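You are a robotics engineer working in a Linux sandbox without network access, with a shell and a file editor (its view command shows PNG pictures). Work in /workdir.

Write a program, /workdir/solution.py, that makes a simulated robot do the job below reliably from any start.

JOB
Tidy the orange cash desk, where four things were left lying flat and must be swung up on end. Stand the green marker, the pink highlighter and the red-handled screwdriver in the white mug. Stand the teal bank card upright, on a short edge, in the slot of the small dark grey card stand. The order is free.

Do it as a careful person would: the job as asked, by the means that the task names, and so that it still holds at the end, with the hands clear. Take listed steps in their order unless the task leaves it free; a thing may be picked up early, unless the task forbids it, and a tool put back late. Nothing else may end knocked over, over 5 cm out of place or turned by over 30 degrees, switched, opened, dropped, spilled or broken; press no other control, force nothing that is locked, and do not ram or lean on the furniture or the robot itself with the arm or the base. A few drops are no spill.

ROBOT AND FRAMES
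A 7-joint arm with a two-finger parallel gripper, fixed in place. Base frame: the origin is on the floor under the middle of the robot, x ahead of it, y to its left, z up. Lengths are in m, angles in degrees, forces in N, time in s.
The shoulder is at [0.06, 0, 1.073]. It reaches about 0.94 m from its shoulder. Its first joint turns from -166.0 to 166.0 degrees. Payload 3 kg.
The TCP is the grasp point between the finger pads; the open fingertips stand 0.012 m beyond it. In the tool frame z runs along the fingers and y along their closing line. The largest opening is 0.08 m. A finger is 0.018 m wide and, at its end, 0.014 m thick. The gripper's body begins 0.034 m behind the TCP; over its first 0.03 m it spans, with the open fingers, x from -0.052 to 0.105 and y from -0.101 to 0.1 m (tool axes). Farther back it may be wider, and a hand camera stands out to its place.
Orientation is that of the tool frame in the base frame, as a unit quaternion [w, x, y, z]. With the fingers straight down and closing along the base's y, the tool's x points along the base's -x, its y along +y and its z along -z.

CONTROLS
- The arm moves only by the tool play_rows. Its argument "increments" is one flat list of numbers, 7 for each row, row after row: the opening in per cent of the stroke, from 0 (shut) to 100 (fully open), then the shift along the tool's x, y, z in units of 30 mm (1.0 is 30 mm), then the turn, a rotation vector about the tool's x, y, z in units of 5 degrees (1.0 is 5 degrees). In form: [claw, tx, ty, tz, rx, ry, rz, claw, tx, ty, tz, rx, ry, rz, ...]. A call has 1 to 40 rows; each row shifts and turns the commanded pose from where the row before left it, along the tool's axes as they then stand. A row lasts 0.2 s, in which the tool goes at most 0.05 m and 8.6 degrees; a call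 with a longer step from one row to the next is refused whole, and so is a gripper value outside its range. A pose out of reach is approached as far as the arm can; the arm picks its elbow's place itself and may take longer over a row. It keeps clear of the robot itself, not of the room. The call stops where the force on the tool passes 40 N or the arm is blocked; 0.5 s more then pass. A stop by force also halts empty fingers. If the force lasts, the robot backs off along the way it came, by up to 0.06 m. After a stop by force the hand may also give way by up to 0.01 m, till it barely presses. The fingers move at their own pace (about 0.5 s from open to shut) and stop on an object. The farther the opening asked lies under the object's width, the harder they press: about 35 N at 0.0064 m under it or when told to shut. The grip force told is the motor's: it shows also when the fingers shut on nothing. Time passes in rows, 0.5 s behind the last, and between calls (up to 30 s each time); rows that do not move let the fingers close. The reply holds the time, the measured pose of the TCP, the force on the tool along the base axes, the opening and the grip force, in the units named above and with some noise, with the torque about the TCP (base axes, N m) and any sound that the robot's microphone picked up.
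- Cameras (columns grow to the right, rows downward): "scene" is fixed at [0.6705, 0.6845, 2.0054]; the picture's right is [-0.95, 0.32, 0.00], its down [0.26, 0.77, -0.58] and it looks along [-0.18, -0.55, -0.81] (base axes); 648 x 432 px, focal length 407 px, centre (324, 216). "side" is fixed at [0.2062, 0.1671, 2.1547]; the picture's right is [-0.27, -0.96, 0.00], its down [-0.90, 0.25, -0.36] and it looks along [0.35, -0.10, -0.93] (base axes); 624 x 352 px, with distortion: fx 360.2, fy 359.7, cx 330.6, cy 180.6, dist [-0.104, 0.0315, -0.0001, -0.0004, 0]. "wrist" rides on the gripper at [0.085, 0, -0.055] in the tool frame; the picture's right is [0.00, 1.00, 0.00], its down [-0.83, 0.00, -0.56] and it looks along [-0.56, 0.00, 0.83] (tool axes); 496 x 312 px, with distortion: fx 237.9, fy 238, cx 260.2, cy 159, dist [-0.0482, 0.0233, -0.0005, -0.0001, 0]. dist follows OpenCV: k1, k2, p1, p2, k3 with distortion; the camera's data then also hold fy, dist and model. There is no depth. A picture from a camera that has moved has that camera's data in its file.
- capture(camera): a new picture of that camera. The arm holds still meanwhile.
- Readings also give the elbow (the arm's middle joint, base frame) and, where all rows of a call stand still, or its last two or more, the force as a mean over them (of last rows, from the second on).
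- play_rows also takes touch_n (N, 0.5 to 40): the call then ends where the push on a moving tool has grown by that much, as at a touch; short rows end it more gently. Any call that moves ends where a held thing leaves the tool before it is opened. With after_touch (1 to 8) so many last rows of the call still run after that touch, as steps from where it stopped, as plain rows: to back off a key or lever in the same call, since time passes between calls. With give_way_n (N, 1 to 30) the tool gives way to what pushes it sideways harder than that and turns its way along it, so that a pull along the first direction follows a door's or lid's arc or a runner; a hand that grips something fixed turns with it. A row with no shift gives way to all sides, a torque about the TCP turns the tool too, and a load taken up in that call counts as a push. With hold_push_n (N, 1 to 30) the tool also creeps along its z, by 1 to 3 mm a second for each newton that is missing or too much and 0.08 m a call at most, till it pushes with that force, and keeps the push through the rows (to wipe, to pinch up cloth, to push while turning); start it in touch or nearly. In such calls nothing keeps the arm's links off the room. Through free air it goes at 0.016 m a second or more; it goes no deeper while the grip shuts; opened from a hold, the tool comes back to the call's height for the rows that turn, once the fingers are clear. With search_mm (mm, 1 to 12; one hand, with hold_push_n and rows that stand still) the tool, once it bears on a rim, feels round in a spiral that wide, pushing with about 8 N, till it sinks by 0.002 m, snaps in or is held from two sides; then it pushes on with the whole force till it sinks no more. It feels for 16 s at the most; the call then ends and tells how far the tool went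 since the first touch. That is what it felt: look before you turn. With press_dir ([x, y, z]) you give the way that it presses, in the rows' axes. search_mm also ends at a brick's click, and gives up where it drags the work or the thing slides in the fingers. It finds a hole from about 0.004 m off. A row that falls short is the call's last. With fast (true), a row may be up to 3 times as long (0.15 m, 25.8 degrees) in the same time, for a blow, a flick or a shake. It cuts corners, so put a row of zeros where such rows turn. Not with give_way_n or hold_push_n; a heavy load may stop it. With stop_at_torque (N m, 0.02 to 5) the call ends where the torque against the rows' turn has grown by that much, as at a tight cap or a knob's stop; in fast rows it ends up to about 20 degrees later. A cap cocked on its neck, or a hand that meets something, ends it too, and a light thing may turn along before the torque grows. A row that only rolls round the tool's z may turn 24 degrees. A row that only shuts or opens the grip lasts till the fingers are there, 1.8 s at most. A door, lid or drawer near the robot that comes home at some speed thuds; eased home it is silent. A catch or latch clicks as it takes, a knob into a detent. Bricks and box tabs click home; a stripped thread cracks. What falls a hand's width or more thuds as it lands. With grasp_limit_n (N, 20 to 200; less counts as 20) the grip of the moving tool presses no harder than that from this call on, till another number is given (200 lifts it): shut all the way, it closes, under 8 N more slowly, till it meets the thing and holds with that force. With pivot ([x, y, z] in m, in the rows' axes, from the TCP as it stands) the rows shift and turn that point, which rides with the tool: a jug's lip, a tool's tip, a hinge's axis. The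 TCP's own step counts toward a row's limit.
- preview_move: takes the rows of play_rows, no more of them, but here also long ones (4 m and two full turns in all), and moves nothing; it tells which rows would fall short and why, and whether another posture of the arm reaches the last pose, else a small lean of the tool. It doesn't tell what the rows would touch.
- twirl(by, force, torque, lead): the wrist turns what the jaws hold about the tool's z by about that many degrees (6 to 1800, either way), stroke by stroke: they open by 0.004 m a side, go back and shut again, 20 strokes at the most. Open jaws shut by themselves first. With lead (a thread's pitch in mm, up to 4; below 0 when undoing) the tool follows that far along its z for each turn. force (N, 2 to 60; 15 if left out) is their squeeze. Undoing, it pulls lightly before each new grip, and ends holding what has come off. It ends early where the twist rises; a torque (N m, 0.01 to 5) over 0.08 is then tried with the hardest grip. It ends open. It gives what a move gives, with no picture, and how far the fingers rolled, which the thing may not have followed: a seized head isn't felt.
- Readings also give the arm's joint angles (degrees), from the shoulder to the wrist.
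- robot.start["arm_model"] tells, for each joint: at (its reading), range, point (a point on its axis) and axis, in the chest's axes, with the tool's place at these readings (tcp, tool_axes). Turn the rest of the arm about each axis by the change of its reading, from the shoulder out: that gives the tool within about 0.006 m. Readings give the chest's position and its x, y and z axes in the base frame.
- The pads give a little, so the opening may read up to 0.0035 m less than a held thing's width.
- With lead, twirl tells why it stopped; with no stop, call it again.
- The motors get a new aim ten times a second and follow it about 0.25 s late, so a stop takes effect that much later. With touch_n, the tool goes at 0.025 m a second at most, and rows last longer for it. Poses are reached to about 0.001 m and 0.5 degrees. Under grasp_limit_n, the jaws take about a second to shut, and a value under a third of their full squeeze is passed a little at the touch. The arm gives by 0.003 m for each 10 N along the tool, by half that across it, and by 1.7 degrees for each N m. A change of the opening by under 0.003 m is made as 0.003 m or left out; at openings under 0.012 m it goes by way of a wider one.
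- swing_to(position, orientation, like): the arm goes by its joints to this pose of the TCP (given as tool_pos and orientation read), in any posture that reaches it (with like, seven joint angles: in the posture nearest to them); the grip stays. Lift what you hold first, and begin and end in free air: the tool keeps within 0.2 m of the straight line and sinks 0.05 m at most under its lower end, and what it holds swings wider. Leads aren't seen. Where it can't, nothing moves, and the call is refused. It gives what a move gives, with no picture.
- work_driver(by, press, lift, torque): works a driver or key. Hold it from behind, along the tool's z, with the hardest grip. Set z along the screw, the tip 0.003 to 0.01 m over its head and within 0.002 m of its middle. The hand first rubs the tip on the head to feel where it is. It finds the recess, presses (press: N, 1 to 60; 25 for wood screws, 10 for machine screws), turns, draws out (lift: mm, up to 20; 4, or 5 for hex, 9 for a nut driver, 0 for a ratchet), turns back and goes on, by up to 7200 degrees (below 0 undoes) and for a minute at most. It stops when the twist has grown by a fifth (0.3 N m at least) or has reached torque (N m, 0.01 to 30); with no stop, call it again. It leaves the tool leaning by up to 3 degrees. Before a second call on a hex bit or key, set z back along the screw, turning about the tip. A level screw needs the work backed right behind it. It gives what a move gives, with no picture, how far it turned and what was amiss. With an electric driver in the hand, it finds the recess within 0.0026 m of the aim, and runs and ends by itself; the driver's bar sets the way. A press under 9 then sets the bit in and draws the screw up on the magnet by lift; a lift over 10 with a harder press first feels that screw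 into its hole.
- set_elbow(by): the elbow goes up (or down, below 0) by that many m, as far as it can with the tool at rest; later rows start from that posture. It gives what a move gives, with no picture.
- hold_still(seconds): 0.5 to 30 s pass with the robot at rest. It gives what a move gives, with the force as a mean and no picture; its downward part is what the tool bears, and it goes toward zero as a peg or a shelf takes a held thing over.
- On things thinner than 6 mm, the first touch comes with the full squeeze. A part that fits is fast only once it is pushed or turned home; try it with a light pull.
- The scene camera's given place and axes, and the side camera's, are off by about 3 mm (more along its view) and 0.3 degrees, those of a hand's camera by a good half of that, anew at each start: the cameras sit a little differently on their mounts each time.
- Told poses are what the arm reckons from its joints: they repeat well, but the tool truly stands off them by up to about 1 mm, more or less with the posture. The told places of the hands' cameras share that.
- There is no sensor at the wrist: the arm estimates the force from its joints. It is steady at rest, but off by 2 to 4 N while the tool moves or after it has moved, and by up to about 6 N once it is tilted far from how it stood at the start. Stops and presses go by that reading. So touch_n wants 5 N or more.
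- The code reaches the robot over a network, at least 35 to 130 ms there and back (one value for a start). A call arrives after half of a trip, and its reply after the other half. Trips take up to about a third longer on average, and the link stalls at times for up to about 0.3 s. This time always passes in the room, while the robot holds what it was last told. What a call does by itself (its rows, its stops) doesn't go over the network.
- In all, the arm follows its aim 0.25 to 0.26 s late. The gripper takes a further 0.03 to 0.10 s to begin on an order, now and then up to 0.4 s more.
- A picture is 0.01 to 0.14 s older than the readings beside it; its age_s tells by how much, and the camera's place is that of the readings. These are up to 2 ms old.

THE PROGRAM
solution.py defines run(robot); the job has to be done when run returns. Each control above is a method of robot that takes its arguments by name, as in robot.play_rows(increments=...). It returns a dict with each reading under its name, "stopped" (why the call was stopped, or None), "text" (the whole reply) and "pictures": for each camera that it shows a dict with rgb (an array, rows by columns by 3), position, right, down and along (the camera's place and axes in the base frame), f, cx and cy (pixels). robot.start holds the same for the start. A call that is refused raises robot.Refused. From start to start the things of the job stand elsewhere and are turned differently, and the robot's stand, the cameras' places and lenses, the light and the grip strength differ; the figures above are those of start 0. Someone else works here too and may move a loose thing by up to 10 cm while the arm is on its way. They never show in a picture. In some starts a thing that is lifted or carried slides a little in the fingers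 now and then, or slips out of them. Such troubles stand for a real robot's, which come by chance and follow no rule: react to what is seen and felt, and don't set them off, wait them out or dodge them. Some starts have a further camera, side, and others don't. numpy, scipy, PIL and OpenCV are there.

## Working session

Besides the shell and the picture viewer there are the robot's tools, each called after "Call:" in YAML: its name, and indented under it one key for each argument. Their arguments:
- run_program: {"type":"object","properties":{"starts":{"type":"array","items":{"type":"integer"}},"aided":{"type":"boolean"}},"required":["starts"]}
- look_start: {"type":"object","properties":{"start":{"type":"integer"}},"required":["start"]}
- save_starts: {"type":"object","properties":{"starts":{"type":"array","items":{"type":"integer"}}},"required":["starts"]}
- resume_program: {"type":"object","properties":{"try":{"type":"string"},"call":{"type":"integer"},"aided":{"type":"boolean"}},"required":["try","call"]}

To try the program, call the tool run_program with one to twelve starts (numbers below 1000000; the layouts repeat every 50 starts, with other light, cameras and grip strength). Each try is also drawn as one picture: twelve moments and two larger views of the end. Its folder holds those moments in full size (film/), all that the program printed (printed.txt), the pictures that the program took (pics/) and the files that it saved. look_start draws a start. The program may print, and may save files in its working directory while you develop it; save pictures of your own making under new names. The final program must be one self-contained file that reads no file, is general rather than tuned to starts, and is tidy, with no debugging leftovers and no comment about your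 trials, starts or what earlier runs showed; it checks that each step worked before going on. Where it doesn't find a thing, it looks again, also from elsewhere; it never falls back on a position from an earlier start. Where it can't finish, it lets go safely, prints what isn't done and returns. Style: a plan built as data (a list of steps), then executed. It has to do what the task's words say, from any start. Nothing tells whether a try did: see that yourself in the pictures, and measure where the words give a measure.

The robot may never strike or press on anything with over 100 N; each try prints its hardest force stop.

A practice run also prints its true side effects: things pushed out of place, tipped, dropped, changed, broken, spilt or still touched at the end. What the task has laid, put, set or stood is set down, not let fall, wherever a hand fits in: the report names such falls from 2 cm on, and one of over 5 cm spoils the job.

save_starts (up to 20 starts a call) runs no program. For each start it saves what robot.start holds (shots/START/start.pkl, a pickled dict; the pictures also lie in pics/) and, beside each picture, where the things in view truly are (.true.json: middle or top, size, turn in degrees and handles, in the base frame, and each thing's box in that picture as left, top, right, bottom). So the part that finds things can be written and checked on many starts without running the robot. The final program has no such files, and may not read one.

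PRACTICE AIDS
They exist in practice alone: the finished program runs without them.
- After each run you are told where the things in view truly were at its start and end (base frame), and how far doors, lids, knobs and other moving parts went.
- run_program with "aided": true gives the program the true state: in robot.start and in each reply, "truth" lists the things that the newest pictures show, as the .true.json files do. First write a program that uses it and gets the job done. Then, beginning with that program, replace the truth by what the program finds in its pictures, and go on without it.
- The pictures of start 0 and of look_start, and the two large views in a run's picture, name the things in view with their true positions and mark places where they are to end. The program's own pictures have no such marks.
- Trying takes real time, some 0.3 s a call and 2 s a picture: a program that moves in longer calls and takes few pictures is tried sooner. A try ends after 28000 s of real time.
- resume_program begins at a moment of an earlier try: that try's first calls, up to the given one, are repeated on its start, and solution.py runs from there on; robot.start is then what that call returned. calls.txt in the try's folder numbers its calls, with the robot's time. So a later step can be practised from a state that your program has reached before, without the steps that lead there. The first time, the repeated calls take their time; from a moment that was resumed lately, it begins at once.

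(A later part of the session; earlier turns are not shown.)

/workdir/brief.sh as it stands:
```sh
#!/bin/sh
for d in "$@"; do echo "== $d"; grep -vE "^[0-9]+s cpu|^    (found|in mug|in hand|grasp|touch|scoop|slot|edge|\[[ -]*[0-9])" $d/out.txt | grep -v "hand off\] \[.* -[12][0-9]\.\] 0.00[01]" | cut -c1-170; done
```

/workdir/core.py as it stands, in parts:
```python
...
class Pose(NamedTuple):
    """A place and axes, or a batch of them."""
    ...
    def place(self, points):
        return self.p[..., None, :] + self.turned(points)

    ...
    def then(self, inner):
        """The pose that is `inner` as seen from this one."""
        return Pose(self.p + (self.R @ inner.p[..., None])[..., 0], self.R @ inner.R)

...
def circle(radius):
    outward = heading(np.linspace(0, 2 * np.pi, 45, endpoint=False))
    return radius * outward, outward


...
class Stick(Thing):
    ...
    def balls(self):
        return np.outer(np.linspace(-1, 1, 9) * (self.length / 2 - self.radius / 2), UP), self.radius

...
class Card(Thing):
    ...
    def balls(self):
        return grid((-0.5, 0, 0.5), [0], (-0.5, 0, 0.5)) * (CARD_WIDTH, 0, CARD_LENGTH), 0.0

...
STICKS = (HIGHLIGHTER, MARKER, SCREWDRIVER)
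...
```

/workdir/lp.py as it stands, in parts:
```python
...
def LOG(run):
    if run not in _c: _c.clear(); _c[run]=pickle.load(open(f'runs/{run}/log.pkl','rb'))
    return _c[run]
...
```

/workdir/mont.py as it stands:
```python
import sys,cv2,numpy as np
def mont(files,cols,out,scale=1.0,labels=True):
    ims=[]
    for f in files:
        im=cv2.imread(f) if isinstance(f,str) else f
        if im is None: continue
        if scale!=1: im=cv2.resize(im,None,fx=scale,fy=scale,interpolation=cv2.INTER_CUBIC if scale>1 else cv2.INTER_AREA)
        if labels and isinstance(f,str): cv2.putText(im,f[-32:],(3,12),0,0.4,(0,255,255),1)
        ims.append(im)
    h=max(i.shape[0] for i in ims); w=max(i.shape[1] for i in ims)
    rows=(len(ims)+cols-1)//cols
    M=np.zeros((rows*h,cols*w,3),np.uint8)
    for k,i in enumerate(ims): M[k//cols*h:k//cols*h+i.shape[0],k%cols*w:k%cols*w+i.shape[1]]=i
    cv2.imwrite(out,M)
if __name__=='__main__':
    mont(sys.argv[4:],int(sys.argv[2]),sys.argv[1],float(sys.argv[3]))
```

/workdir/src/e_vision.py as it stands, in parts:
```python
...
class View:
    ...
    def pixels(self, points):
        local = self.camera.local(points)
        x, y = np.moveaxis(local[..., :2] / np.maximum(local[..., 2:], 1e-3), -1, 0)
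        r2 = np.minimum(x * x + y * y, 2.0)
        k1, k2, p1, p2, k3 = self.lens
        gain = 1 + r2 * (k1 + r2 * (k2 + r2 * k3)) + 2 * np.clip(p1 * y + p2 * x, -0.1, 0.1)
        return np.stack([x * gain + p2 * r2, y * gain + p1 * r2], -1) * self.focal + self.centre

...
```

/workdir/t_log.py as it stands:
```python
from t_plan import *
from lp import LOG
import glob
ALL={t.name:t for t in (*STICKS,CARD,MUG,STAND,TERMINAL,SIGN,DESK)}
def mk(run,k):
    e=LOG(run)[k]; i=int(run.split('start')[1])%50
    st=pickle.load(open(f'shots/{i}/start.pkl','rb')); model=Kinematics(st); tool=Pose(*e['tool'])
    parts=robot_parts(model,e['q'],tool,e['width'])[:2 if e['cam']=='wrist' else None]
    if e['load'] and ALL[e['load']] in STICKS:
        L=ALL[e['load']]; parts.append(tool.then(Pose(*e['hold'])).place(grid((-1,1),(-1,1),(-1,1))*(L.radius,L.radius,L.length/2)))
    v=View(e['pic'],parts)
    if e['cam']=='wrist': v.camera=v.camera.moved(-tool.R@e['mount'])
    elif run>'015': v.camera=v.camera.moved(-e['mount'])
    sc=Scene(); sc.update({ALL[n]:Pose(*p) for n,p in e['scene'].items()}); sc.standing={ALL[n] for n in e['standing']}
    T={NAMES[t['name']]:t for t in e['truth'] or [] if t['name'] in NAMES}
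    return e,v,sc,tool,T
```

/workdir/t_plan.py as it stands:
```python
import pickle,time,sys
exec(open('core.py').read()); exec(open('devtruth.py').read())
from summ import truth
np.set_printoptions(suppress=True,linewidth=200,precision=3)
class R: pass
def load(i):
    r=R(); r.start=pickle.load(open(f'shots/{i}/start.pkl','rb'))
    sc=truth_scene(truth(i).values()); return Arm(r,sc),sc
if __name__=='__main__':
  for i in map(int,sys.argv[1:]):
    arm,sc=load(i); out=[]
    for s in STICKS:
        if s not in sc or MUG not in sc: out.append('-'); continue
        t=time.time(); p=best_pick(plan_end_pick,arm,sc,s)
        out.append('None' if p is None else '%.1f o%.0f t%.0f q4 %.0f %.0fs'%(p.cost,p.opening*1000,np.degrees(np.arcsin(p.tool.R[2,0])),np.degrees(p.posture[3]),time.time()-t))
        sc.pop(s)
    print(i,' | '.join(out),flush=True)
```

Call:
run_program:
  starts: [30,33,36,37,21,22,38,39]
  aided: true

```text
start 30: the program ran to its end; ended at 398 s after 229 calls; force stops 0; side effects: none; picture: runs/033_start30/film.png
truly, at the start (base frame, m): marker pen middle [0.684, 0.349, 1.119], turned 89.0 degrees; mug middle [0.795, 0.335, 1.157], turned -140.0 degrees; highlighter middle [0.717, 0.191, 1.118], turned -179.0 degrees; cross screwdriver middle [0.659, 0.145, 1.117], turned -90.0 degrees; bank card middle [0.487, 0.385, 1.11], turned -90.0 degrees; payment card stand first well top [0.55, -0.105, 1.122], turned -90.0 degrees; card terminal enter key middle [0.497, 0.019, 1.153], slid to -0.0 (shut 0.0, open 0.003); card terminal zero key middle [0.497, 0.045, 1.153], slid to -0.0 (shut 0.0, open 0.003); card terminal nine key middle [0.523, 0.019, 1.153], slid to -0.0 (shut 0.0, open 0.003); card terminal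 eight key middle [0.523, 0.045, 1.153], slid to -0.0 (shut 0.0, open 0.003); card terminal clear key middle [0.497, 0.071, 1.153], slid to -0.0 (shut 0.0, open 0.003); card terminal six key middle [0.549, 0.019, 1.153], slid to -0.0 (shut 0.0, open 0.003); card terminal seven key middle [0.523, 0.071, 1.153], slid to -0.0 (shut 0.0, open 0.003); card terminal five key middle [0.549, 0.045, 1.153], slid to -0.0 (shut 0.0, open 0.003); card terminal three key middle [0.575, 0.019, 1.153], slid to -0.0 (shut 0.0, open 0.003); card terminal four key middle [0.549, 0.071, 1.153], slid to -0.0 (shut 0.0, open 0.003)
truly, at the end (base frame, m): marker pen middle [0.798, 0.368, 1.184], turned -59.0 degrees; mug middle [0.795, 0.335, 1.157], turned -140.0 degrees; highlighter middle [0.817, 0.361, 1.177], turned 93.0 degrees; cross screwdriver middle [0.815, 0.341, 1.176], turned -107.0 degrees; bank card middle [0.552, -0.104, 1.165], turned 90.0 degrees; payment card stand first well top [0.55, -0.105, 1.122], turned -90.0 degrees; card terminal one key middle [0.575, 0.071, 1.153], slid to -0.0 (shut 0.0, open 0.003); card terminal four key middle [0.549, 0.071, 1.153], slid to -0.0 (shut 0.0, open 0.003); card terminal seven key middle [0.523, 0.071, 1.153], slid to -0.0 (shut 0.0, open 0.003); card terminal two key middle [0.575, 0.045, 1.153], slid to -0.0 (shut 0.0, open 0.003); card terminal clear key middle [0.497, 0.071, 1.153], slid to -0.0 (shut 0.0, open 0.003); card terminal five key middle [0.549, 0.045, 1.153], slid to -0.0 (shut 0.0, open 0.003); card terminal middle [0.58, 0.045, 1.141], turned -90.0 degrees
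truly, parts that move: card terminal enter key slides from 0 (shut) to 3 (open) mm: -0 at the start, -0 to -0 on the way, -0 at the end; card terminal zero key slides from 0 (shut) to 3 (open) mm: -0 at the start, -0 to -0 on the way, -0 at the end; card terminal nine key slides from 0 (shut) to 3 (open) mm: -0 at the start, -0 to -0 on the way, -0 at the end; card terminal eight key slides from 0 (shut) to 3 (open) mm: -0 at the start, -0 to -0 on the way, -0 at the end; card terminal clear key slides from 0 (shut) to 3 (open) mm: -0 at the start, -0 to -0 on the way, -0 at the end; card terminal six key slides from 0 (shut) to 3 (open) mm: -0 at the start, -0 to -0 on the way, -0 at the end; card terminal seven key slides from 0 (shut) to 3 (open) mm: -0 at the start, -0 to -0 on the way, -0 at the end; card terminal five key slides from 0 (shut) to 3 (open) mm: -0 at the start, -0 to -0 on the way, -0 at the end

start 33: the program ran to its end; ended at 463 s after 273 calls; force stops 0; side effects: none; picture: runs/033_start33/film.png
truly, at the start (base frame, m): marker pen middle [0.595, 0.34, 1.119], turned -89.0 degrees; mug middle [0.783, 0.54, 1.157], turned 69.0 degrees; highlighter middle [0.696, 0.408, 1.118], turned -94.0 degrees; cross screwdriver middle [0.659, 0.145, 1.117], turned -90.0 degrees; bank card middle [0.487, 0.385, 1.11], turned -90.0 degrees; payment card stand first well top [0.55, -0.105, 1.122], turned -90.0 degrees; card terminal enter key middle [0.497, 0.019, 1.153], slid to -0.0 (shut 0.0, open 0.003); card terminal zero key middle [0.497, 0.045, 1.153], slid to -0.0 (shut 0.0, open 0.003); card terminal clear key middle [0.497, 0.071, 1.153], slid to -0.0 (shut 0.0, open 0.003); card terminal nine key middle [0.523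, 0.019, 1.153], slid to -0.0 (shut 0.0, open 0.003); card terminal eight key middle [0.523, 0.045, 1.153], slid to -0.0 (shut 0.0, open 0.003); card terminal seven key middle [0.523, 0.071, 1.153], slid to -0.0 (shut 0.0, open 0.003); card terminal six key middle [0.549, 0.019, 1.153], slid to -0.0 (shut 0.0, open 0.003); card terminal five key middle [0.549, 0.045, 1.153], slid to -0.0 (shut 0.0, open 0.003); card terminal four key middle [0.549, 0.071, 1.153], slid to -0.0 (shut 0.0, open 0.003); card terminal three key middle [0.575, 0.019, 1.153], slid to -0.0 (shut 0.0, open 0.003)
truly, at the end (base frame, m): marker pen middle [0.761, 0.541, 1.184], turned -49.0 degrees; mug middle [0.783, 0.54, 1.157], turned 69.0 degrees; highlighter middle [0.786, 0.504, 1.178], turned -53.0 degrees; cross screwdriver middle [0.763, 0.502, 1.187], turned -55.0 degrees; bank card middle [0.548, -0.107, 1.165], turned 90.0 degrees; payment card stand first well top [0.55, -0.107, 1.122], turned -90.0 degrees
truly, parts that move: card terminal enter key slides from 0 (shut) to 3 (open) mm: -0 at the start, -0 to -0 on the way, -0 at the end; card terminal zero key slides from 0 (shut) to 3 (open) mm: -0 at the start, -0 to -0 on the way, -0 at the end; card terminal clear key slides from 0 (shut) to 3 (open) mm: -0 at the start, -0 to -0 on the way, -0 at the end; card terminal nine key slides from 0 (shut) to 3 (open) mm: -0 at the start, -0 to -0 on the way, -0 at the end; card terminal eight key slides from 0 (shut) to 3 (open) mm: -0 at the start, -0 to -0 on the way, -0 at the end; card terminal seven key slides from 0 (shut) to 3 (open) mm: -0 at the start, -0 to -0 on the way, -0 at the end; card terminal six key slides from 0 (shut) to 3 (open) mm: -0 at the start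, -0 to -0 on the way, -0 at the end; card terminal five key slides from 0 (shut) to 3 (open) mm: -0 at the start, -0 to -0 on the way, -0 at the end

start 36: the program ran to its end; ended at 605 s after 335 calls; force stops 0; side effects: none; picture: runs/033_start36/film.png
truly, at the start (base frame, m): marker pen middle [0.564, -0.127, 1.119], turned -89.0 degrees; mug middle [0.872, -0.33, 1.157], turned 11.0 degrees; highlighter middle [0.704, -0.295, 1.118], turned -12.0 degrees; cross screwdriver middle [0.462, -0.328, 1.117], turned -135.0 degrees; bank card middle [0.511, -0.037, 1.11], turned -135.0 degrees; payment card stand first well top [0.209, -0.428, 1.122], turned -135.0 degrees
truly, at the end (base frame, m): marker pen middle [0.847, -0.353, 1.185], turned 77.0 degrees; mug middle [0.872, -0.33, 1.157], turned 11.0 degrees; highlighter middle [0.849, -0.333, 1.172], turned -5.0 degrees; cross screwdriver middle [0.868, -0.313, 1.187], turned -179.0 degrees; bank card middle [0.208, -0.425, 1.165], turned -135.0 degrees; payment card stand first well top [0.21, -0.426, 1.122], turned -135.0 degrees; cash desk upper drawer middle [0.691, -0.387, 0.926], slid to 0.0 (shut 0.0, open 0.328)
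truly, parts that move: card terminal clear key slides from 0 (shut) to 3 (open) mm: -0 at the start, -0 to -0 on the way, -0 at the end; card terminal seven key slides from 0 (shut) to 3 (open) mm: -0 at the start, -0 to -0 on the way, -0 at the end; card terminal four key slides from 0 (shut) to 3 (open) mm: -0 at the start, -0 to -0 on the way, -0 at the end; card terminal one key slides from 0 (shut) to 3 (open) mm: -0 at the start, -0 to -0 on the way, -0 at the end; card terminal zero key slides from 0 (shut) to 3 (open) mm: -0 at the start, -0 to -0 on the way, -0 at the end; card terminal eight key slides from 0 (shut) to 3 (open) mm: -0 at the start, -0 to -0 on the way, -0 at the end; card terminal five key slides from 0 (shut) to 3 (open) mm: -0 at the start, -0 to -0 on the way, -0 at the end; card terminal two key slides from 0 (shut) to 3 (open) mm: -0 at the start, -0 to -0 on the way, -0 at the end

start 37: the program ran to its end; ended at 468 s after 275 calls; force stops 0; side effects: none; picture: runs/033_start37/film.png
truly, at the start (base frame, m): marker pen middle [0.573, 0.334, 1.119], turned -92.0 degrees; mug middle [0.548, 0.574, 1.157], turned -67.0 degrees; highlighter middle [0.644, 0.38, 1.118], turned 117.0 degrees; cross screwdriver middle [0.559, 0.195, 1.117], turned -90.0 degrees; bank card middle [0.387, 0.435, 1.11], turned -90.0 degrees; payment card stand first well top [0.45, -0.055, 1.122], turned -90.0 degrees; card terminal clear key middle [0.397, 0.121, 1.153], slid to -0.0 (shut 0.0, open 0.003); card terminal seven key middle [0.423, 0.121, 1.153], slid to -0.0 (shut 0.0, open 0.003); card terminal zero key middle [0.397, 0.095, 1.153], slid to -0.0 (shut 0.0, open 0.003); card terminal eight key middle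 [0.423, 0.095, 1.153], slid to -0.0 (shut 0.0, open 0.003); card terminal four key middle [0.449, 0.121, 1.153], slid to -0.0 (shut 0.0, open 0.003); card terminal enter key middle [0.397, 0.069, 1.153], slid to -0.0 (shut 0.0, open 0.003); card terminal five key middle [0.449, 0.095, 1.153], slid to -0.0 (shut 0.0, open 0.003); card terminal nine key middle [0.423, 0.069, 1.153], slid to -0.0 (shut 0.0, open 0.003); card terminal one key middle [0.475, 0.121, 1.153], slid to -0.0 (shut 0.0, open 0.003); card terminal six key middle [0.449, 0.069, 1.153], slid to -0.0 (shut 0.0, open 0.003)
truly, at the end (base frame, m): marker pen middle [0.55, 0.572, 1.183], turned 86.0 degrees; mug middle [0.548, 0.574, 1.157], turned -67.0 degrees; highlighter middle [0.535, 0.612, 1.178], turned -72.0 degrees; cross screwdriver middle [0.536, 0.586, 1.176], turned 152.0 degrees; bank card middle [0.449, -0.057, 1.165], turned 90.0 degrees; payment card stand first well top [0.45, -0.058, 1.122], turned -90.0 degrees
truly, parts that move: card terminal clear key slides from 0 (shut) to 3 (open) mm: -0 at the start, -0 to -0 on the way, -0 at the end; card terminal seven key slides from 0 (shut) to 3 (open) mm: -0 at the start, -0 to -0 on the way, -0 at the end; card terminal zero key slides from 0 (shut) to 3 (open) mm: -0 at the start, -0 to -0 on the way, -0 at the end; card terminal eight key slides from 0 (shut) to 3 (open) mm: -0 at the start, -0 to -0 on the way, -0 at the end; card terminal four key slides from 0 (shut) to 3 (open) mm: -0 at the start, -0 to -0 on the way, -0 at the end; card terminal enter key slides from 0 (shut) to 3 (open) mm: -0 at the start, -0 to -0 on the way, -0 at the end; card terminal five key slides from 0 (shut) to 3 (open) mm: -0 at the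 start, -0 to -0 on the way, -0 at the end; card terminal nine key slides from 0 (shut) to 3 (open) mm: -0 at the start, -0 to -0 on the way, -0 at the end

start 21: the program ran to its end; ended at 440 s after 252 calls; force stops 0; side effects: none; picture: runs/033_start21/film.png
truly, at the start (base frame, m): marker pen middle [0.467, 0.213, 1.119], turned 79.0 degrees; mug middle [0.669, 0.283, 1.157], turned 61.0 degrees; highlighter middle [0.511, 0.369, 1.118], turned 92.0 degrees; cross screwdriver middle [0.559, 0.095, 1.117], turned -90.0 degrees; bank card middle [0.387, 0.335, 1.11], turned -90.0 degrees; payment card stand first well top [0.45, -0.155, 1.122], turned -90.0 degrees; card terminal clear key middle [0.397, 0.021, 1.153], slid to -0.0 (shut 0.0, open 0.003); card terminal zero key middle [0.397, -0.005, 1.153], slid to -0.0 (shut 0.0, open 0.003); card terminal enter key middle [0.397, -0.031, 1.153], slid to -0.0 (shut 0.0, open 0.003); card terminal seven key middle [0.423, 0.021, 1.153], slid to -0.0 (shut 0.0, open 0.003); card terminal eight key middle [0.423, -0.005, 1.153], slid to -0.0 (shut 0.0, open 0.003); card terminal nine key middle [0.423, -0.031, 1.153], slid to -0.0 (shut 0.0, open 0.003); card terminal four key middle [0.449, 0.021, 1.153], slid to -0.0 (shut 0.0, open 0.003); card terminal five key middle [0.449, -0.005, 1.153], slid to -0.0 (shut 0.0, open 0.003); card terminal six key middle [0.449, -0.031, 1.153], slid to -0.0 (shut 0.0, open 0.003); card terminal one key middle [0.475, 0.021, 1.153], slid to -0.0 (shut 0.0, open 0.003)
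truly, at the end (base frame, m): marker pen middle [0.652, 0.287, 1.185], turned 107.0 degrees; mug middle [0.669, 0.283, 1.157], turned 61.0 degrees; highlighter middle [0.679, 0.256, 1.178], turned -27.0 degrees; cross screwdriver middle [0.639, 0.253, 1.187], turned 128.0 degrees; bank card middle [0.449, -0.154, 1.165], turned 90.0 degrees; payment card stand first well top [0.45, -0.154, 1.122], turned -90.0 degrees; card terminal one key middle [0.475, 0.021, 1.153], slid to -0.0 (shut 0.0, open 0.003); card terminal two key middle [0.475, -0.005, 1.153], slid to -0.0 (shut 0.0, open 0.003); card terminal four key middle [0.449, 0.021, 1.153], slid to -0.0 (shut 0.0, open 0.003); card terminal middle [0.48, -0.005, 1.141], turned -90.0 degrees; card terminal five key middle [0.449, -0.005, 1.153], slid to -0.0 (shut 0.0, open 0.003); card terminal three key middle [0.475, -0.031, 1.153], slid to -0.0 (shut 0.0, open 0.003); card terminal seven key middle [0.423, 0.021, 1.153], slid to -0.0 (shut 0.0, open 0.003); card terminal six key middle [0.449, -0.031, 1.153], slid to -0.0 (shut 0.0, open 0.003); card terminal eight key middle [0.423, -0.005, 1.153], slid to -0.0 (shut 0.0, open 0.003); card terminal clear key middle [0.397, 0.021, 1.153], slid to -0.0 (shut 0.0, open 0.003)
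truly, parts that move: card terminal clear key slides from 0 (shut) to 3 (open) mm: -0 at the start, -0 to -0 on the way, -0 at the end; card terminal zero key slides from 0 (shut) to 3 (open) mm: -0 at the start, -0 to -0 on the way, -0 at the end; card terminal enter key slides from 0 (shut) to 3 (open) mm: -0 at the start, -0 to -0 on the way, -0 at the end; card terminal seven key slides from 0 (shut) to 3 (open) mm: -0 at the start, -0 to -0 on the way, -0 at the end; card terminal eight key slides from 0 (shut) to 3 (open) mm: -0 at the start, -0 to -0 on the way, -0 at the end; card terminal nine key slides from 0 (shut) to 3 (open) mm: -0 at the start, -0 to -0 on the way, -0 at the end; card terminal four key slides from 0 (shut) to 3 (open) mm: -0 at the start, -0 to -0 on the way, -0 at the end; card terminal five key slides from 0 (shut) to 3 (open) mm: -0 at the start, -0 to -0 on the way, -0 at the end

start 22: the program ran to its end; ended at 554 s after 344 calls; force stops 0; side effects: none; picture: runs/033_start22/film.png
truly, at the start (base frame, m): marker pen middle [0.473, 0.292, 1.119], turned -62.0 degrees; mug middle [0.698, 0.514, 1.157], turned -146.0 degrees; highlighter middle [0.66, 0.303, 1.118], turned 108.0 degrees; cross screwdriver middle [0.609, 0.145, 1.117], turned -90.0 degrees; bank card middle [0.437, 0.385, 1.11], turned -90.0 degrees; payment card stand first well top [0.5, -0.105, 1.122], turned -90.0 degrees; card terminal enter key middle [0.447, 0.019, 1.153], slid to -0.0 (shut 0.0, open 0.003); card terminal nine key middle [0.473, 0.019, 1.153], slid to -0.0 (shut 0.0, open 0.003); card terminal zero key middle [0.447, 0.045, 1.153], slid to -0.0 (shut 0.0, open 0.003); payment card stand middle [0.5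, -0.105, 1.131], turned -90.0 degrees; card terminal six key middle [0.499, 0.019, 1.153], slid to -0.0 (shut 0.0, open 0.003); card terminal eight key middle [0.473, 0.045, 1.153], slid to -0.0 (shut 0.0, open 0.003); card terminal clear key middle [0.447, 0.071, 1.153], slid to -0.0 (shut 0.0, open 0.003); card terminal three key middle [0.525, 0.019, 1.153], slid to -0.0 (shut 0.0, open 0.003); card terminal five key middle [0.499, 0.045, 1.153], slid to -0.0 (shut 0.0, open 0.003); card terminal seven key middle [0.473, 0.071, 1.153], slid to -0.0 (shut 0.0, open 0.003)
truly, at the end (base frame, m): marker pen middle [0.698, 0.535, 1.182], turned -61.0 degrees; mug middle [0.698, 0.514, 1.157], turned -146.0 degrees; highlighter middle [0.714, 0.546, 1.178], turned -115.0 degrees; cross screwdriver middle [0.731, 0.507, 1.187], turned -135.0 degrees; bank card middle [0.499, -0.104, 1.165], turned 90.0 degrees; payment card stand first well top [0.5, -0.103, 1.122], turned -90.0 degrees; card terminal one key middle [0.525, 0.071, 1.153], slid to -0.0 (shut 0.0, open 0.003); card terminal four key middle [0.499, 0.071, 1.153], slid to -0.0 (shut 0.0, open 0.003); card terminal two key middle [0.525, 0.045, 1.153], slid to -0.0 (shut 0.0, open 0.003); card terminal middle [0.53, 0.045, 1.141], turned -90.0 degrees; card terminal seven key middle [0.473, 0.071, 1.153], slid to -0.0 (shut 0.0, open 0.003); card terminal five key middle [0.499, 0.045, 1.153], slid to -0.0 (shut 0.0, open 0.003); card terminal three key middle [0.525, 0.019, 1.153], slid to -0.0 (shut 0.0, open 0.003); card terminal clear key middle [0.447, 0.071, 1.153], slid to -0.0 (shut 0.0, open 0.003); card terminal eight key middle [0.473, 0.045, 1.153], slid to -0.0 (shut 0.0, open 0.003); card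 terminal six key middle [0.499, 0.019, 1.153], slid to -0.0 (shut 0.0, open 0.003)
truly, parts that move: card terminal enter key slides from 0 (shut) to 3 (open) mm: -0 at the start, -0 to -0 on the way, -0 at the end; card terminal nine key slides from 0 (shut) to 3 (open) mm: -0 at the start, -0 to -0 on the way, -0 at the end; card terminal zero key slides from 0 (shut) to 3 (open) mm: -0 at the start, -0 to -0 on the way, -0 at the end; card terminal six key slides from 0 (shut) to 3 (open) mm: -0 at the start, -0 to -0 on the way, -0 at the end; card terminal eight key slides from 0 (shut) to 3 (open) mm: -0 at the start, -0 to -0 on the way, -0 at the end; card terminal clear key slides from 0 (shut) to 3 (open) mm: -0 at the start, -0 to -0 on the way, -0 at the end; card terminal three key slides from 0 (shut) to 3 (open) mm: -0 at the start, -0 to -0 on the way, -0 at the end; card terminal five key slides from 0 (shut) to 3 (open) mm: -0 at the start, -0 to -0 on the way, -0 at the end

start 38: the program ran to its end; ended at 369 s after 211 calls; force stops 0; side effects: none; picture: runs/033_start38/film.png
truly, at the start (base frame, m): marker pen middle [0.445, 0.194, 1.119], turned -46.0 degrees; mug middle [0.559, 0.568, 1.157], turned 20.0 degrees; highlighter middle [0.768, 0.237, 1.118], turned 131.0 degrees; cross screwdriver middle [0.609, 0.145, 1.117], turned -90.0 degrees; bank card middle [0.437, 0.385, 1.11], turned -90.0 degrees; payment card stand first well top [0.5, -0.105, 1.122], turned -90.0 degrees; card terminal clear key middle [0.447, 0.071, 1.153], slid to -0.0 (shut 0.0, open 0.003); card terminal zero key middle [0.447, 0.045, 1.153], slid to -0.0 (shut 0.0, open 0.003); card terminal seven key middle [0.473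, 0.071, 1.153], slid to -0.0 (shut 0.0, open 0.003); card terminal eight key middle [0.473, 0.045, 1.153], slid to -0.0 (shut 0.0, open 0.003); card terminal enter key middle [0.447, 0.019, 1.153], slid to -0.0 (shut 0.0, open 0.003); card terminal four key middle [0.499, 0.071, 1.153], slid to -0.0 (shut 0.0, open 0.003); card terminal nine key middle [0.473, 0.019, 1.153], slid to -0.0 (shut 0.0, open 0.003); card terminal five key middle [0.499, 0.045, 1.153], slid to -0.0 (shut 0.0, open 0.003); card terminal one key middle [0.525, 0.071, 1.153], slid to -0.0 (shut 0.0, open 0.003); card terminal six key middle [0.499, 0.019, 1.153], slid to -0.0 (shut 0.0, open 0.003)
truly, at the end (base frame, m): marker pen middle [0.559, 0.548, 1.185], turned 137.0 degrees; mug middle [0.559, 0.568, 1.157], turned 20.0 degrees; highlighter middle [0.535, 0.583, 1.178], turned 108.0 degrees; cross screwdriver middle [0.518, 0.553, 1.188], turned 163.0 degrees; bank card middle [0.502, -0.107, 1.165], turned 90.0 degrees; payment card stand first well top [0.5, -0.107, 1.122], turned -90.0 degrees
truly, parts that move: card terminal clear key slides from 0 (shut) to 3 (open) mm: -0 at the start, -0 to -0 on the way, -0 at the end; card terminal zero key slides from 0 (shut) to 3 (open) mm: -0 at the start, -0 to -0 on the way, -0 at the end; card terminal seven key slides from 0 (shut) to 3 (open) mm: -0 at the start, -0 to -0 on the way, -0 at the end; card terminal eight key slides from 0 (shut) to 3 (open) mm: -0 at the start, -0 to -0 on the way, -0 at the end; card terminal enter key slides from 0 (shut) to 3 (open) mm: -0 at the start, -0 to -0 on the way, -0 at the end; card terminal four key slides from 0 (shut) to 3 (open) mm: -0 at the start, -0 to -0 on the way, -0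 at the end; card terminal nine key slides from 0 (shut) to 3 (open) mm: -0 at the start, -0 to -0 on the way, -0 at the end; card terminal five key slides from 0 (shut) to 3 (open) mm: -0 at the start, -0 to -0 on the way, -0 at the end

start 39: the program ran to its end; ended at 399 s after 231 calls; force stops 0; side effects: none; picture: runs/033_start39/film.png
truly, at the start (base frame, m): marker pen middle [0.498, 0.266, 1.119], turned -170.0 degrees; mug middle [0.729, 0.547, 1.157], turned -115.0 degrees; highlighter middle [0.632, 0.225, 1.118], turned 46.0 degrees; cross screwdriver middle [0.609, 0.145, 1.117], turned -90.0 degrees; bank card middle [0.437, 0.385, 1.11], turned -90.0 degrees; payment card stand first well top [0.5, -0.105, 1.122], turned -90.0 degrees; card terminal enter key middle [0.447, 0.019, 1.153], slid to -0.0 (shut 0.0, open 0.003); card terminal nine key middle [0.473, 0.019, 1.153], slid to -0.0 (shut 0.0, open 0.003); card terminal zero key middle [0.447, 0.045, 1.153], slid to -0.0 (shut 0.0, open 0.003); card terminal six key middle [0.499, 0.019, 1.153], slid to -0.0 (shut 0.0, open 0.003); payment card stand middle [0.5, -0.105, 1.131], turned -90.0 degrees; card terminal eight key middle [0.473, 0.045, 1.153], slid to -0.0 (shut 0.0, open 0.003); card terminal clear key middle [0.447, 0.071, 1.153], slid to -0.0 (shut 0.0, open 0.003); card terminal three key middle [0.525, 0.019, 1.153], slid to -0.0 (shut 0.0, open 0.003); card terminal five key middle [0.499, 0.045, 1.153], slid to -0.0 (shut 0.0, open 0.003); card terminal seven key middle [0.473, 0.071, 1.153], slid to -0.0 (shut 0.0, open 0.003)
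truly, at the end (base frame, m): marker pen middle [0.734, 0.541, 1.185], turned 83.0 degrees; mug middle [0.729, 0.547, 1.157], turned -115.0 degrees; highlighter middle [0.728, 0.583, 1.178], turned 124.0 degrees; cross screwdriver middle [0.73, 0.564, 1.176], turned 102.0 degrees; bank card middle [0.501, -0.106, 1.165], turned 91.0 degrees; payment card stand first well top [0.5, -0.107, 1.122], turned -90.0 degrees
truly, parts that move: card terminal enter key slides from 0 (shut) to 3 (open) mm: -0 at the start, -0 to -0 on the way, -0 at the end; card terminal nine key slides from 0 (shut) to 3 (open) mm: -0 at the start, -0 to -0 on the way, -0 at the end; card terminal zero key slides from 0 (shut) to 3 (open) mm: -0 at the start, -0 to -0 on the way, -0 at the end; card terminal six key slides from 0 (shut) to 3 (open) mm: -0 at the start, -0 to -0 on the way, -0 at the end; card terminal eight key slides from 0 (shut) to 3 (open) mm: -0 at the start, -0 to -0 on the way, -0 at the end; card terminal clear key slides from 0 (shut) to 3 (open) mm: -0 at the start, -0 to -0 on the way, -0 at the end; card terminal three key slides from 0 (shut) to 3 (open) mm: -0 at the start, -0 to -0 on the way, -0 at the end; card terminal five key slides from 0 (shut) to 3 (open) mm: -0 at the start, -0 to -0 on the way, -0 at the end
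```

```bash
cd /workdir; ./brief.sh runs/033_start*; python3 t_hand.py all 033; python3 t_hand.py wrist 033; python3 t_hand.py scene+side 033
```

```text
== runs/033_start21
All four things stand where they should.
END 440.3 [('green', [1.116, 1.254], 96), ('cool', [1.11, 1.205], 0), ('pink', [1.116, 1.24], 81), ('red', [1.116, 1.259], 10), ('teal', [1.122, 1.208], 1), ('dark', [1.1
== runs/033_start22
    [stop] play_rows stopped in row 5: the held thing left the tool; the commanded pose is now the measured one [0.6418, 0.3555, 1.1602] [-2.0, -0.3, 0.7] 79.0
pink highlighter, pick_up: the hand could not back out (stopped in row 5: the held thing left the tool; the commanded pose is now the measured one)
   NOT in mug pink [1.11, 1.127]
   [HOLD CHANGED] pink before err [-5  0  1] after err [ 2  0 -2] 3.0
    [stop] play_rows stopped in row 5: the held thing left the tool; the commanded pose is now the measured one [0.4506, 0.3337, 1.1566] [-2.9, -0.5, 0.4] 176.2
green marker, pick_up: the hand could not back out (stopped in row 5: the held thing left the tool; the commanded pose is now the measured one)
   NOT in mug green [1.11, 1.128]
    [stop] play_rows stopped in row 6: the held thing left the tool; the commanded pose is now the measured one [0.445, 0.3412, 1.1693] [-2.8, -2.6, 1.0] 206.6
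green marker, pick_up: the green marker slipped out of the fingers
   NOT in mug green [1.104, 1.132]
    [in hand off] [7. 1. 3.] 0.0158 pic 71
    [in hand off] [7. 1. 3.] 0.0158 pic 72
    [in hand off] [7. 1. 4.] 0.0158 pic 74
    [in hand off] [9. 1. 3.] 0.0158 pic 76
    [in hand off] [-0.  1. 18.] 0.0109 pic 88
    [stop] play_rows stopped in row 6: the held thing left the tool; the commanded pose is now the measured one [0.7111, 0.4569, 1.3589] [-3.4, 0.7, -0.3] 316.8
    [sound] heard: thud, thud 316.8
red-handled screwdriver, stand_in_mug: the move was cut short (stopped in row 6: the held thing left the tool; the commanded pose is now the measured one)
   NOT in mug red [1.107, 1.128]
    [stop] play_rows stopped in row 3: the held thing left the tool; the commanded pose is now the measured one [0.6249, 0.245, 1.2023] [-1.0, -0.5, 2.9] 352.0
    [sound] heard: thud 352.0
red-handled screwdriver, pick_up: the move was cut short (stopped in row 3: the held thing left the tool; the commanded pose is now the measured one)
   NOT in mug red [1.106, 1.128]
   [HOLD CHANGED] red before err [-1 -4  1] after err [ 0  1 -2] 5.0
All four things stand where they should.
END 553.7 [('green', [1.115, 1.248], 90), ('cool', [1.11, 1.205], 0), ('pink', [1.116, 1.24], 83), ('red', [1.116, 1.258], 12), ('teal', [1.122, 1.208], 1), ('dark', [1.1
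== runs/033_start30
   [HOLD CHANGED] red before err [ 0 -1  1] after err [ 2  0 -7] 6.0
    [in hand off] [ 7.  0. -1.] 0.0126 pic 65
All four things stand where they should.
END 397.6 [('green', [1.116, 1.253], 94), ('cool', [1.11, 1.205], 0), ('pink', [1.115, 1.238], 72), ('red', [1.112, 1.241], 34), ('teal', [1.122, 1.207], 4), ('dark', [1.
== runs/033_start33
    [stop] play_rows stopped in row 4: the held thing left the tool; the commanded pose is now the measured one [0.7096, 0.3556, 1.216] [-1.0, 0.5, 0.7] 85.4
pink highlighter, stand_in_mug: the move was cut short (stopped in row 4: the held thing left the tool; the commanded pose is now the measured one)
   NOT in mug pink [1.107, 1.13]
    [in hand off] [-4. -1.  7.] 0.016 pic 31
    [in hand off] [-4. -1.  7.] 0.016 pic 32
   [HOLD CHANGED] pink before err [-3 -4  5] after err [18  8 16] 23.0
    [in hand off] [-22.  -0. -12.] 0.016 pic 34
    [in hand off] [-22.  -1. -11.] 0.016 pic 35
   [HOLD CHANGED] pink before err [20 10 11] after err [ 1  0 -3] 18.0
    [stop] play_rows stopped in row 6: the held thing left the tool; the commanded pose is now the measured one [0.7766, 0.2464, 1.3205] [-0.8, -0.8, 1.3] 273.3
    [sound] heard: thud, thud, thud 273.3
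red-handled screwdriver, stand_in_mug: the move was cut short (stopped in row 6: the held thing left the tool; the commanded pose is now the measured one)
   NOT in mug red [1.106, 1.128]
All four things stand where they should.
END 463.1 [('green', [1.116, 1.253], 90), ('cool', [1.11, 1.205], 0), ('pink', [1.116, 1.24], 83), ('red', [1.115, 1.259], 11), ('teal', [1.122, 1.207], 4), ('dark', [1.1
== runs/033_start36
    [stop] play_rows stopped in row 4: the held thing left the tool; the commanded pose is now the measured one [0.6432, -0.1851, 1.3154] [-0.3, -1.1, 1.5] 176.4
    [sound] heard: thud 176.4
green marker, stand_in_mug: the move was cut short (stopped in row 4: the held thing left the tool; the commanded pose is now the measured one)
   NOT in mug green [1.108, 1.131]
    [truly moved] red-handled screwdriver [0.462, -0.328, 1.117] [0.547, -0.334, 1.117] pick_up red 67
red-handled screwdriver, pick_up: the red-handled screwdriver is no longer where it was
    [stop] play_rows stopped in row 7: the held thing left the tool; the commanded pose is now the measured one [0.3615, -0.4907, 1.28] [0.9, 0.4, 1.0] 434.8
    [sound] heard: thud 434.8
teal bank card, square_up: the move was cut short (stopped in row 7: the held thing left the tool; the commanded pose is now the measured one)
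All four things stand where they should.
END 604.6 [('green', [1.116, 1.253], 96), ('cool', [1.11, 1.205], 0), ('pink', [1.115, 1.229], 100), ('red', [1.115, 1.259], 11), ('teal', [1.122, 1.207], 4), ('dark', [1
== runs/033_start37
   [HOLD CHANGED] pink before err [-5 -1  1] after err [-1  0  1] 5.0
    [truly moved] red-handled screwdriver [0.559, 0.195, 1.117] [0.604, 0.247, 1.117] pick_up red 55
    [truly moved] red-handled screwdriver [0.604, 0.247, 1.117] [0.604, 0.255, 1.117] pick_up red 56
red-handled screwdriver, pick_up: the red-handled screwdriver was moved
    [stop] play_rows stopped in row 4: the held thing left the tool; the commanded pose is now the measured one [0.5673, 0.2918, 1.2133] [1.2, 0.4, 0.4] 264.7
red-handled screwdriver, stand_in_mug: the move was cut short (stopped in row 4: the held thing left the tool; the commanded pose is now the measured one)
   NOT in mug red [1.109, 1.125]
    [refused] swing_to [15.9, -30.7, -17.8, 119.8, -8.8, 89.6, -89.5] [7.9, -70.3, 2.3, 149.6, -24.5, 68.3, -55.4]
    [refused] swing_to [11.8, -50.6, -7.5, 134.9, -16.8, 78.8, -72.2] [7.9, -70.3, 2.3, 149.6, -24.5, 68.3, -55.4]
All four things stand where they should.
END 467.8 [('green', [1.116, 1.251], 108), ('cool', [1.11, 1.205], 0), ('pink', [1.117, 1.24], 91), ('red', [1.112, 1.241], 34), ('teal', [1.122, 1.208], 0), ('dark', [1.
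== runs/033_start38
   [HOLD CHANGED] red before err [-1  1  2] after err [0 4 0] 3.0
All four things stand where they should.
END 368.8 [('green', [1.116, 1.254], 97), ('cool', [1.11, 1.205], 0), ('pink', [1.116, 1.24], 80), ('red', [1.116, 1.26], 9), ('teal', [1.122, 1.208], 2), ('dark', [1.11,
== runs/033_start39
All four things stand where they should.
END 399.3 [('green', [1.116, 1.253], 100), ('cool', [1.11, 1.205], 0), ('pink', [1.116, 1.24], 93), ('red', [1.112, 1.241], 35), ('teal', [1.122, 1.208], 1), ('dark', [1.
033_start21 p 3>3(0°) 10>8 | g 2>2(0°) 12>12 | r 2>2(3°) 12>2
033_start22 p 5>3(3°) 17>5 | p 3>3(0°) 12>3 | g 9>9(0°) 14>2 | r 4>3(5°) 17>3 | r 2>2(0°) 14>2
033_start30 p 3>3(0°) 13>13 | g 1>1(0°) 14>2 | r 1>1(0°) 11>7 | r 6>6(0°) 14>12
033_start33 p 7>25(23°) 18>24 | p 25>2(19°) 13>2 | p 3>3(0°) 14>20 | g 2>2(0°) 11>3 | r 1>1(0°) 11>1
033_start36 p 5>5(0°) 16>4 | g 5>5(0°) 12>3 | r 3>3(0°) 16>5
033_start37 p 5>2(5°) 17>2 | p 0>0(0°) 13>0 | g 2>2(0°) 10>19 | r 3>3(0°) 10>3
033_start38 p 3>3(0°) 11>11 | g 1>1(0°) 13>13 | r 3>4(3°) 11>6 | r 5>5(0°) 8>4
033_start39 p 2>2(0°) 13>5 | g 1>1(0°) 14>2 | r 1>1(0°) 13>6
033_start21 p 3>3(0°) 10>10 | g 2>2(0°) 12>12 | r 2>2(0°) 12>12
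033_start22 p 5>5(0°) 17>17 | p 3>3(0°) 12>12 | g 9>9(0°) 14>14 | r 4>4(0°) 17>17 | r 2>2(0°) 14>14
033_start30 p 3>3(0°) 13>13 | g 1>1(0°) 14>14 | r 1>1(0°) 11>11 | r 6>6(0°) 14>14
033_start33 p 7>25(23°) 18>24 | p 25>2(18°) 13>2 | p 3>3(0°) 14>20 | g 2>2(0°) 11>11 | r 1>28(34°) 11>30
033_start36 p 5>5(0°) 16>16 | g 5>5(0°) 12>12 | r 3>3(0°) 16>10
033_start37 p 5>5(0°) 17>17 | p 0>0(0°) 13>13 | g 2>2(0°) 10>10 | r 3>3(0°) 10>10
033_start38 p 3>3(0°) 11>11 | g 1>1(0°) 13>13 | r 3>3(0°) 11>13 | r 5>5(0°) 8>14
033_start39 p 2>2(0°) 13>13 | g 1>1(0°) 14>14 | r 1>1(0°) 13>13
033_start21 p 3>3(0°) 10>7 | g 2>2(0°) 12>12 | r 2>4(3°) 12>4
033_start22 p 5>5(0°) 17>17 | p 3>3(0°) 12>12 | g 9>9(0°) 14>1 | r 4>4(0°) 17>3 | r 2>2(0°) 14>3
033_start30 p 3>3(0°) 13>13 | g 1>1(0°) 14>4 | r 1>1(0°) 11>6 | r 6>6(0°) 14>1
033_start33 p 7>7(0°) 18>18 | p 25>25(0°) 13>13 | p 3>3(0°) 14>14 | g 2>2(0°) 11>3 | r 1>1(0°) 11>2
033_start36 p 5>5(0°) 16>16 | g 5>5(0°) 12>4 | r 3>3(0°) 16>7
033_start37 p 5>3(3°) 17>2 | p 0>0(0°) 13>1 | g 2>20(18°) 10>20 | r 3>3(0°) 10>3
033_start38 p 3>3(0°) 11>11 | g 1>1(0°) 13>13 | r 3>4(3°) 11>4 | r 5>5(0°) 8>4
033_start39 p 2>2(0°) 13>9 | g 1>1(0°) 14>4 | r 1>1(0°) 13>4
```

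```bash
cd /workdir && for d in runs/032_* runs/033_*; do echo "$d $(grep 'in mug' $d/out.txt | grep -v NOT | sed -E 's/.*in mug (.).* lean ([0-9]+).*/\1\2/' | tr '\n' ' ')"; done; cat lp.py; grep -n -B3 -A12 "HOLD CHANGED" runs/033_start33/out.txt | head -50
```

```text
runs/032_start30 p9 p9 p9 p6 g10 p9 g11 p8 g13 r16 p9 g13 r16 
runs/032_start31 p9 p8 p11 g14 p8 g15 p8 g13 r10 p8 g14 r10 
runs/032_start32 p7 p8 p9 g10 p9 g9 p14 g10 r28 p4 g10 r6 
runs/032_start33 p16 p15 p16 g12 p15 g10 p13 g10 p14 g12 r19 p18 g17 p16 g12 r21 p16 g13 r18 p15 g11 r25 
runs/032_start34 p9 p10 p8 g10 p12 g9 p13 g9 r13 p11 g8 r21 
runs/032_start35 p7 p7 p7 g12 p7 g12 p7 g12 r28 p7 r20 p6 g13 r17 p6 g15 r19 p7 g10 r15 
runs/032_start36 p21 p17 p21 g14 p19 g17 p22 g25 p30 g26 r18 p10 g29 r15 p25 g30 g27 g28 p26 g27 r19 p26 g29 p26 g24 r18 p27 g28 p26 g27 g28 r19 p21 g26 r19 p21 g21 r21 
runs/032_start37 p2 p1 p2 g12 p1 g12 p4 g12 r13 p4 g12 r14 
runs/033_start21 p9 p9 p7 g11 p10 g10 p8 g11 r8 p8 g10 r26 
runs/033_start22 p10 p9 p5 p6 p9 g20 p10 g19 p1 g22 p2 g22 p5 g22 r9 p4 g21 r10 
runs/033_start30 p8 p8 p8 g13 p7 g14 p15 g13 r29 p17 g9 r29 
runs/033_start33 p10 p10 p9 g12 p9 g13 p9 g12 p10 g15 r10 p13 g13 r10 
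runs/033_start36 p11 p17 p17 p25 g16 p14 g15 p15 g14 p17 g11 r11 p26 g13 r9 
runs/033_start37 p10 p6 p9 g11 p3 g12 p1 g14 p6 g12 p5 g16 r13 p4 g18 r17 
runs/033_start38 p8 p9 p9 g14 p8 g15 p7 g16 r9 p8 g17 r3 
runs/033_start39 p11 p11 p12 g11 p12 g13 p13 g12 r21 p12 g13 r22 
import pickle,sys,cv2,numpy as np
from mont import mont
_c={}
def LOG(run):
    if run not in _c: _c.clear(); _c[run]=pickle.load(open(f'runs/{run}/log.pkl','rb'))
    return _c[run]
if __name__=='__main__':
    ims=[]
    for a in sys.argv[3:]:
        run,ks=a.split(':')
        for k in ks.split(','):
            e=LOG(run)[int(k)]; im=np.array(e['pic']['rgb'])[...,::-1].copy(); cv2.putText(im,f"{run}:{k} {e['tag']}",(3,12),0,0.4,(0,255,255),1); ims.append(im)
    mont(ims,int(sys.argv[1]),'v/m.png',float(sys.argv[2]))
17-111s cpu55 p29 stand_in_mug pink
18-    [in hand off] [-4. -1.  7.] 0.016 pic 31
19-    [in hand off] [-4. -1.  7.] 0.016 pic 32
20:   [HOLD CHANGED] pink before err [-3 -4  5] after err [18  8 16] 23.0
21-    [in hand off] [-22.  -0. -12.] 0.016 pic 34
22-    [in hand off] [-22.  -1. -11.] 0.016 pic 35
23:   [HOLD CHANGED] pink before err [20 10 11] after err [ 1  0 -3] 18.0
24-    in hand pink before err [ 1  0 -3] after err [ 1  0 -3] 0.0
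25-156s cpu71 p44 check_mug pink
26-    found white mug [0.348 0.257 0.   ] err [ 1 -1  0]
27-    in mug pink err [ 2 -1 -1] lean 10.0 [1.116, 1.24]
28-160s cpu73 p46 locate green
29-    found white mug [0.348 0.257 0.   ] err [ 1 -1  0]
30-    in mug pink err [ 2 -1 -1] lean 10.0 [1.116, 1.24]
31-    found green marker [0.166 0.074 0.009] err [ 1 -1  0]
32-170s cpu77 p51 pick_up green
33-    grasp tilt 20.0 width 0.016
34-187s cpu80 p54 stand_in_mug green
35-    in hand green before err [ 1 -1  1] after err [ 1 -1  1] 0.0
```

```bash
cd /workdir && cat > t_hand2.py <<'E'
from t_log import *
import os
tiles=[]
for run in sorted(os.listdir('runs')):
    if run[:3] not in sys.argv[1:] and run not in sys.argv[1:]: continue
    L=LOG(run)
    for k,e in enumerate(L):
        if e['cam']!='wrist' or not e['load'] or ALL[e['load']] not in STICKS or 'stand_in' not in e['tag']: continue
        s=ALL[e['load']]; keep=e['load']; e['load']=None; _,v,sc,tool,T=mk(run,k); e['load']=keep
        im=np.ascontiguousarray(e['pic']['rgb'][...,::-1]).copy()
        for p in v.pixels(tool.then(Pose(*e['hold'])).place(s.balls()[0])): cv2.circle(im,tuple(p.round().astype(int).tolist()),2,(255,0,0),-1)
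        im=im[0:312,180:340].copy(); cv2.putText(im,run[9:]+':%d'%k,(2,12),0,0.45,(0,0,0),1); tiles.append(im)
n=10
while len(tiles)%n: tiles.append(0*tiles[0])
cv2.imwrite('v/m.png',np.vstack([np.hstack(tiles[i:i+n]) for i in range(0,len(tiles),n)]))
E
python3 t_hand2.py 033
```

```text
(no output)
```

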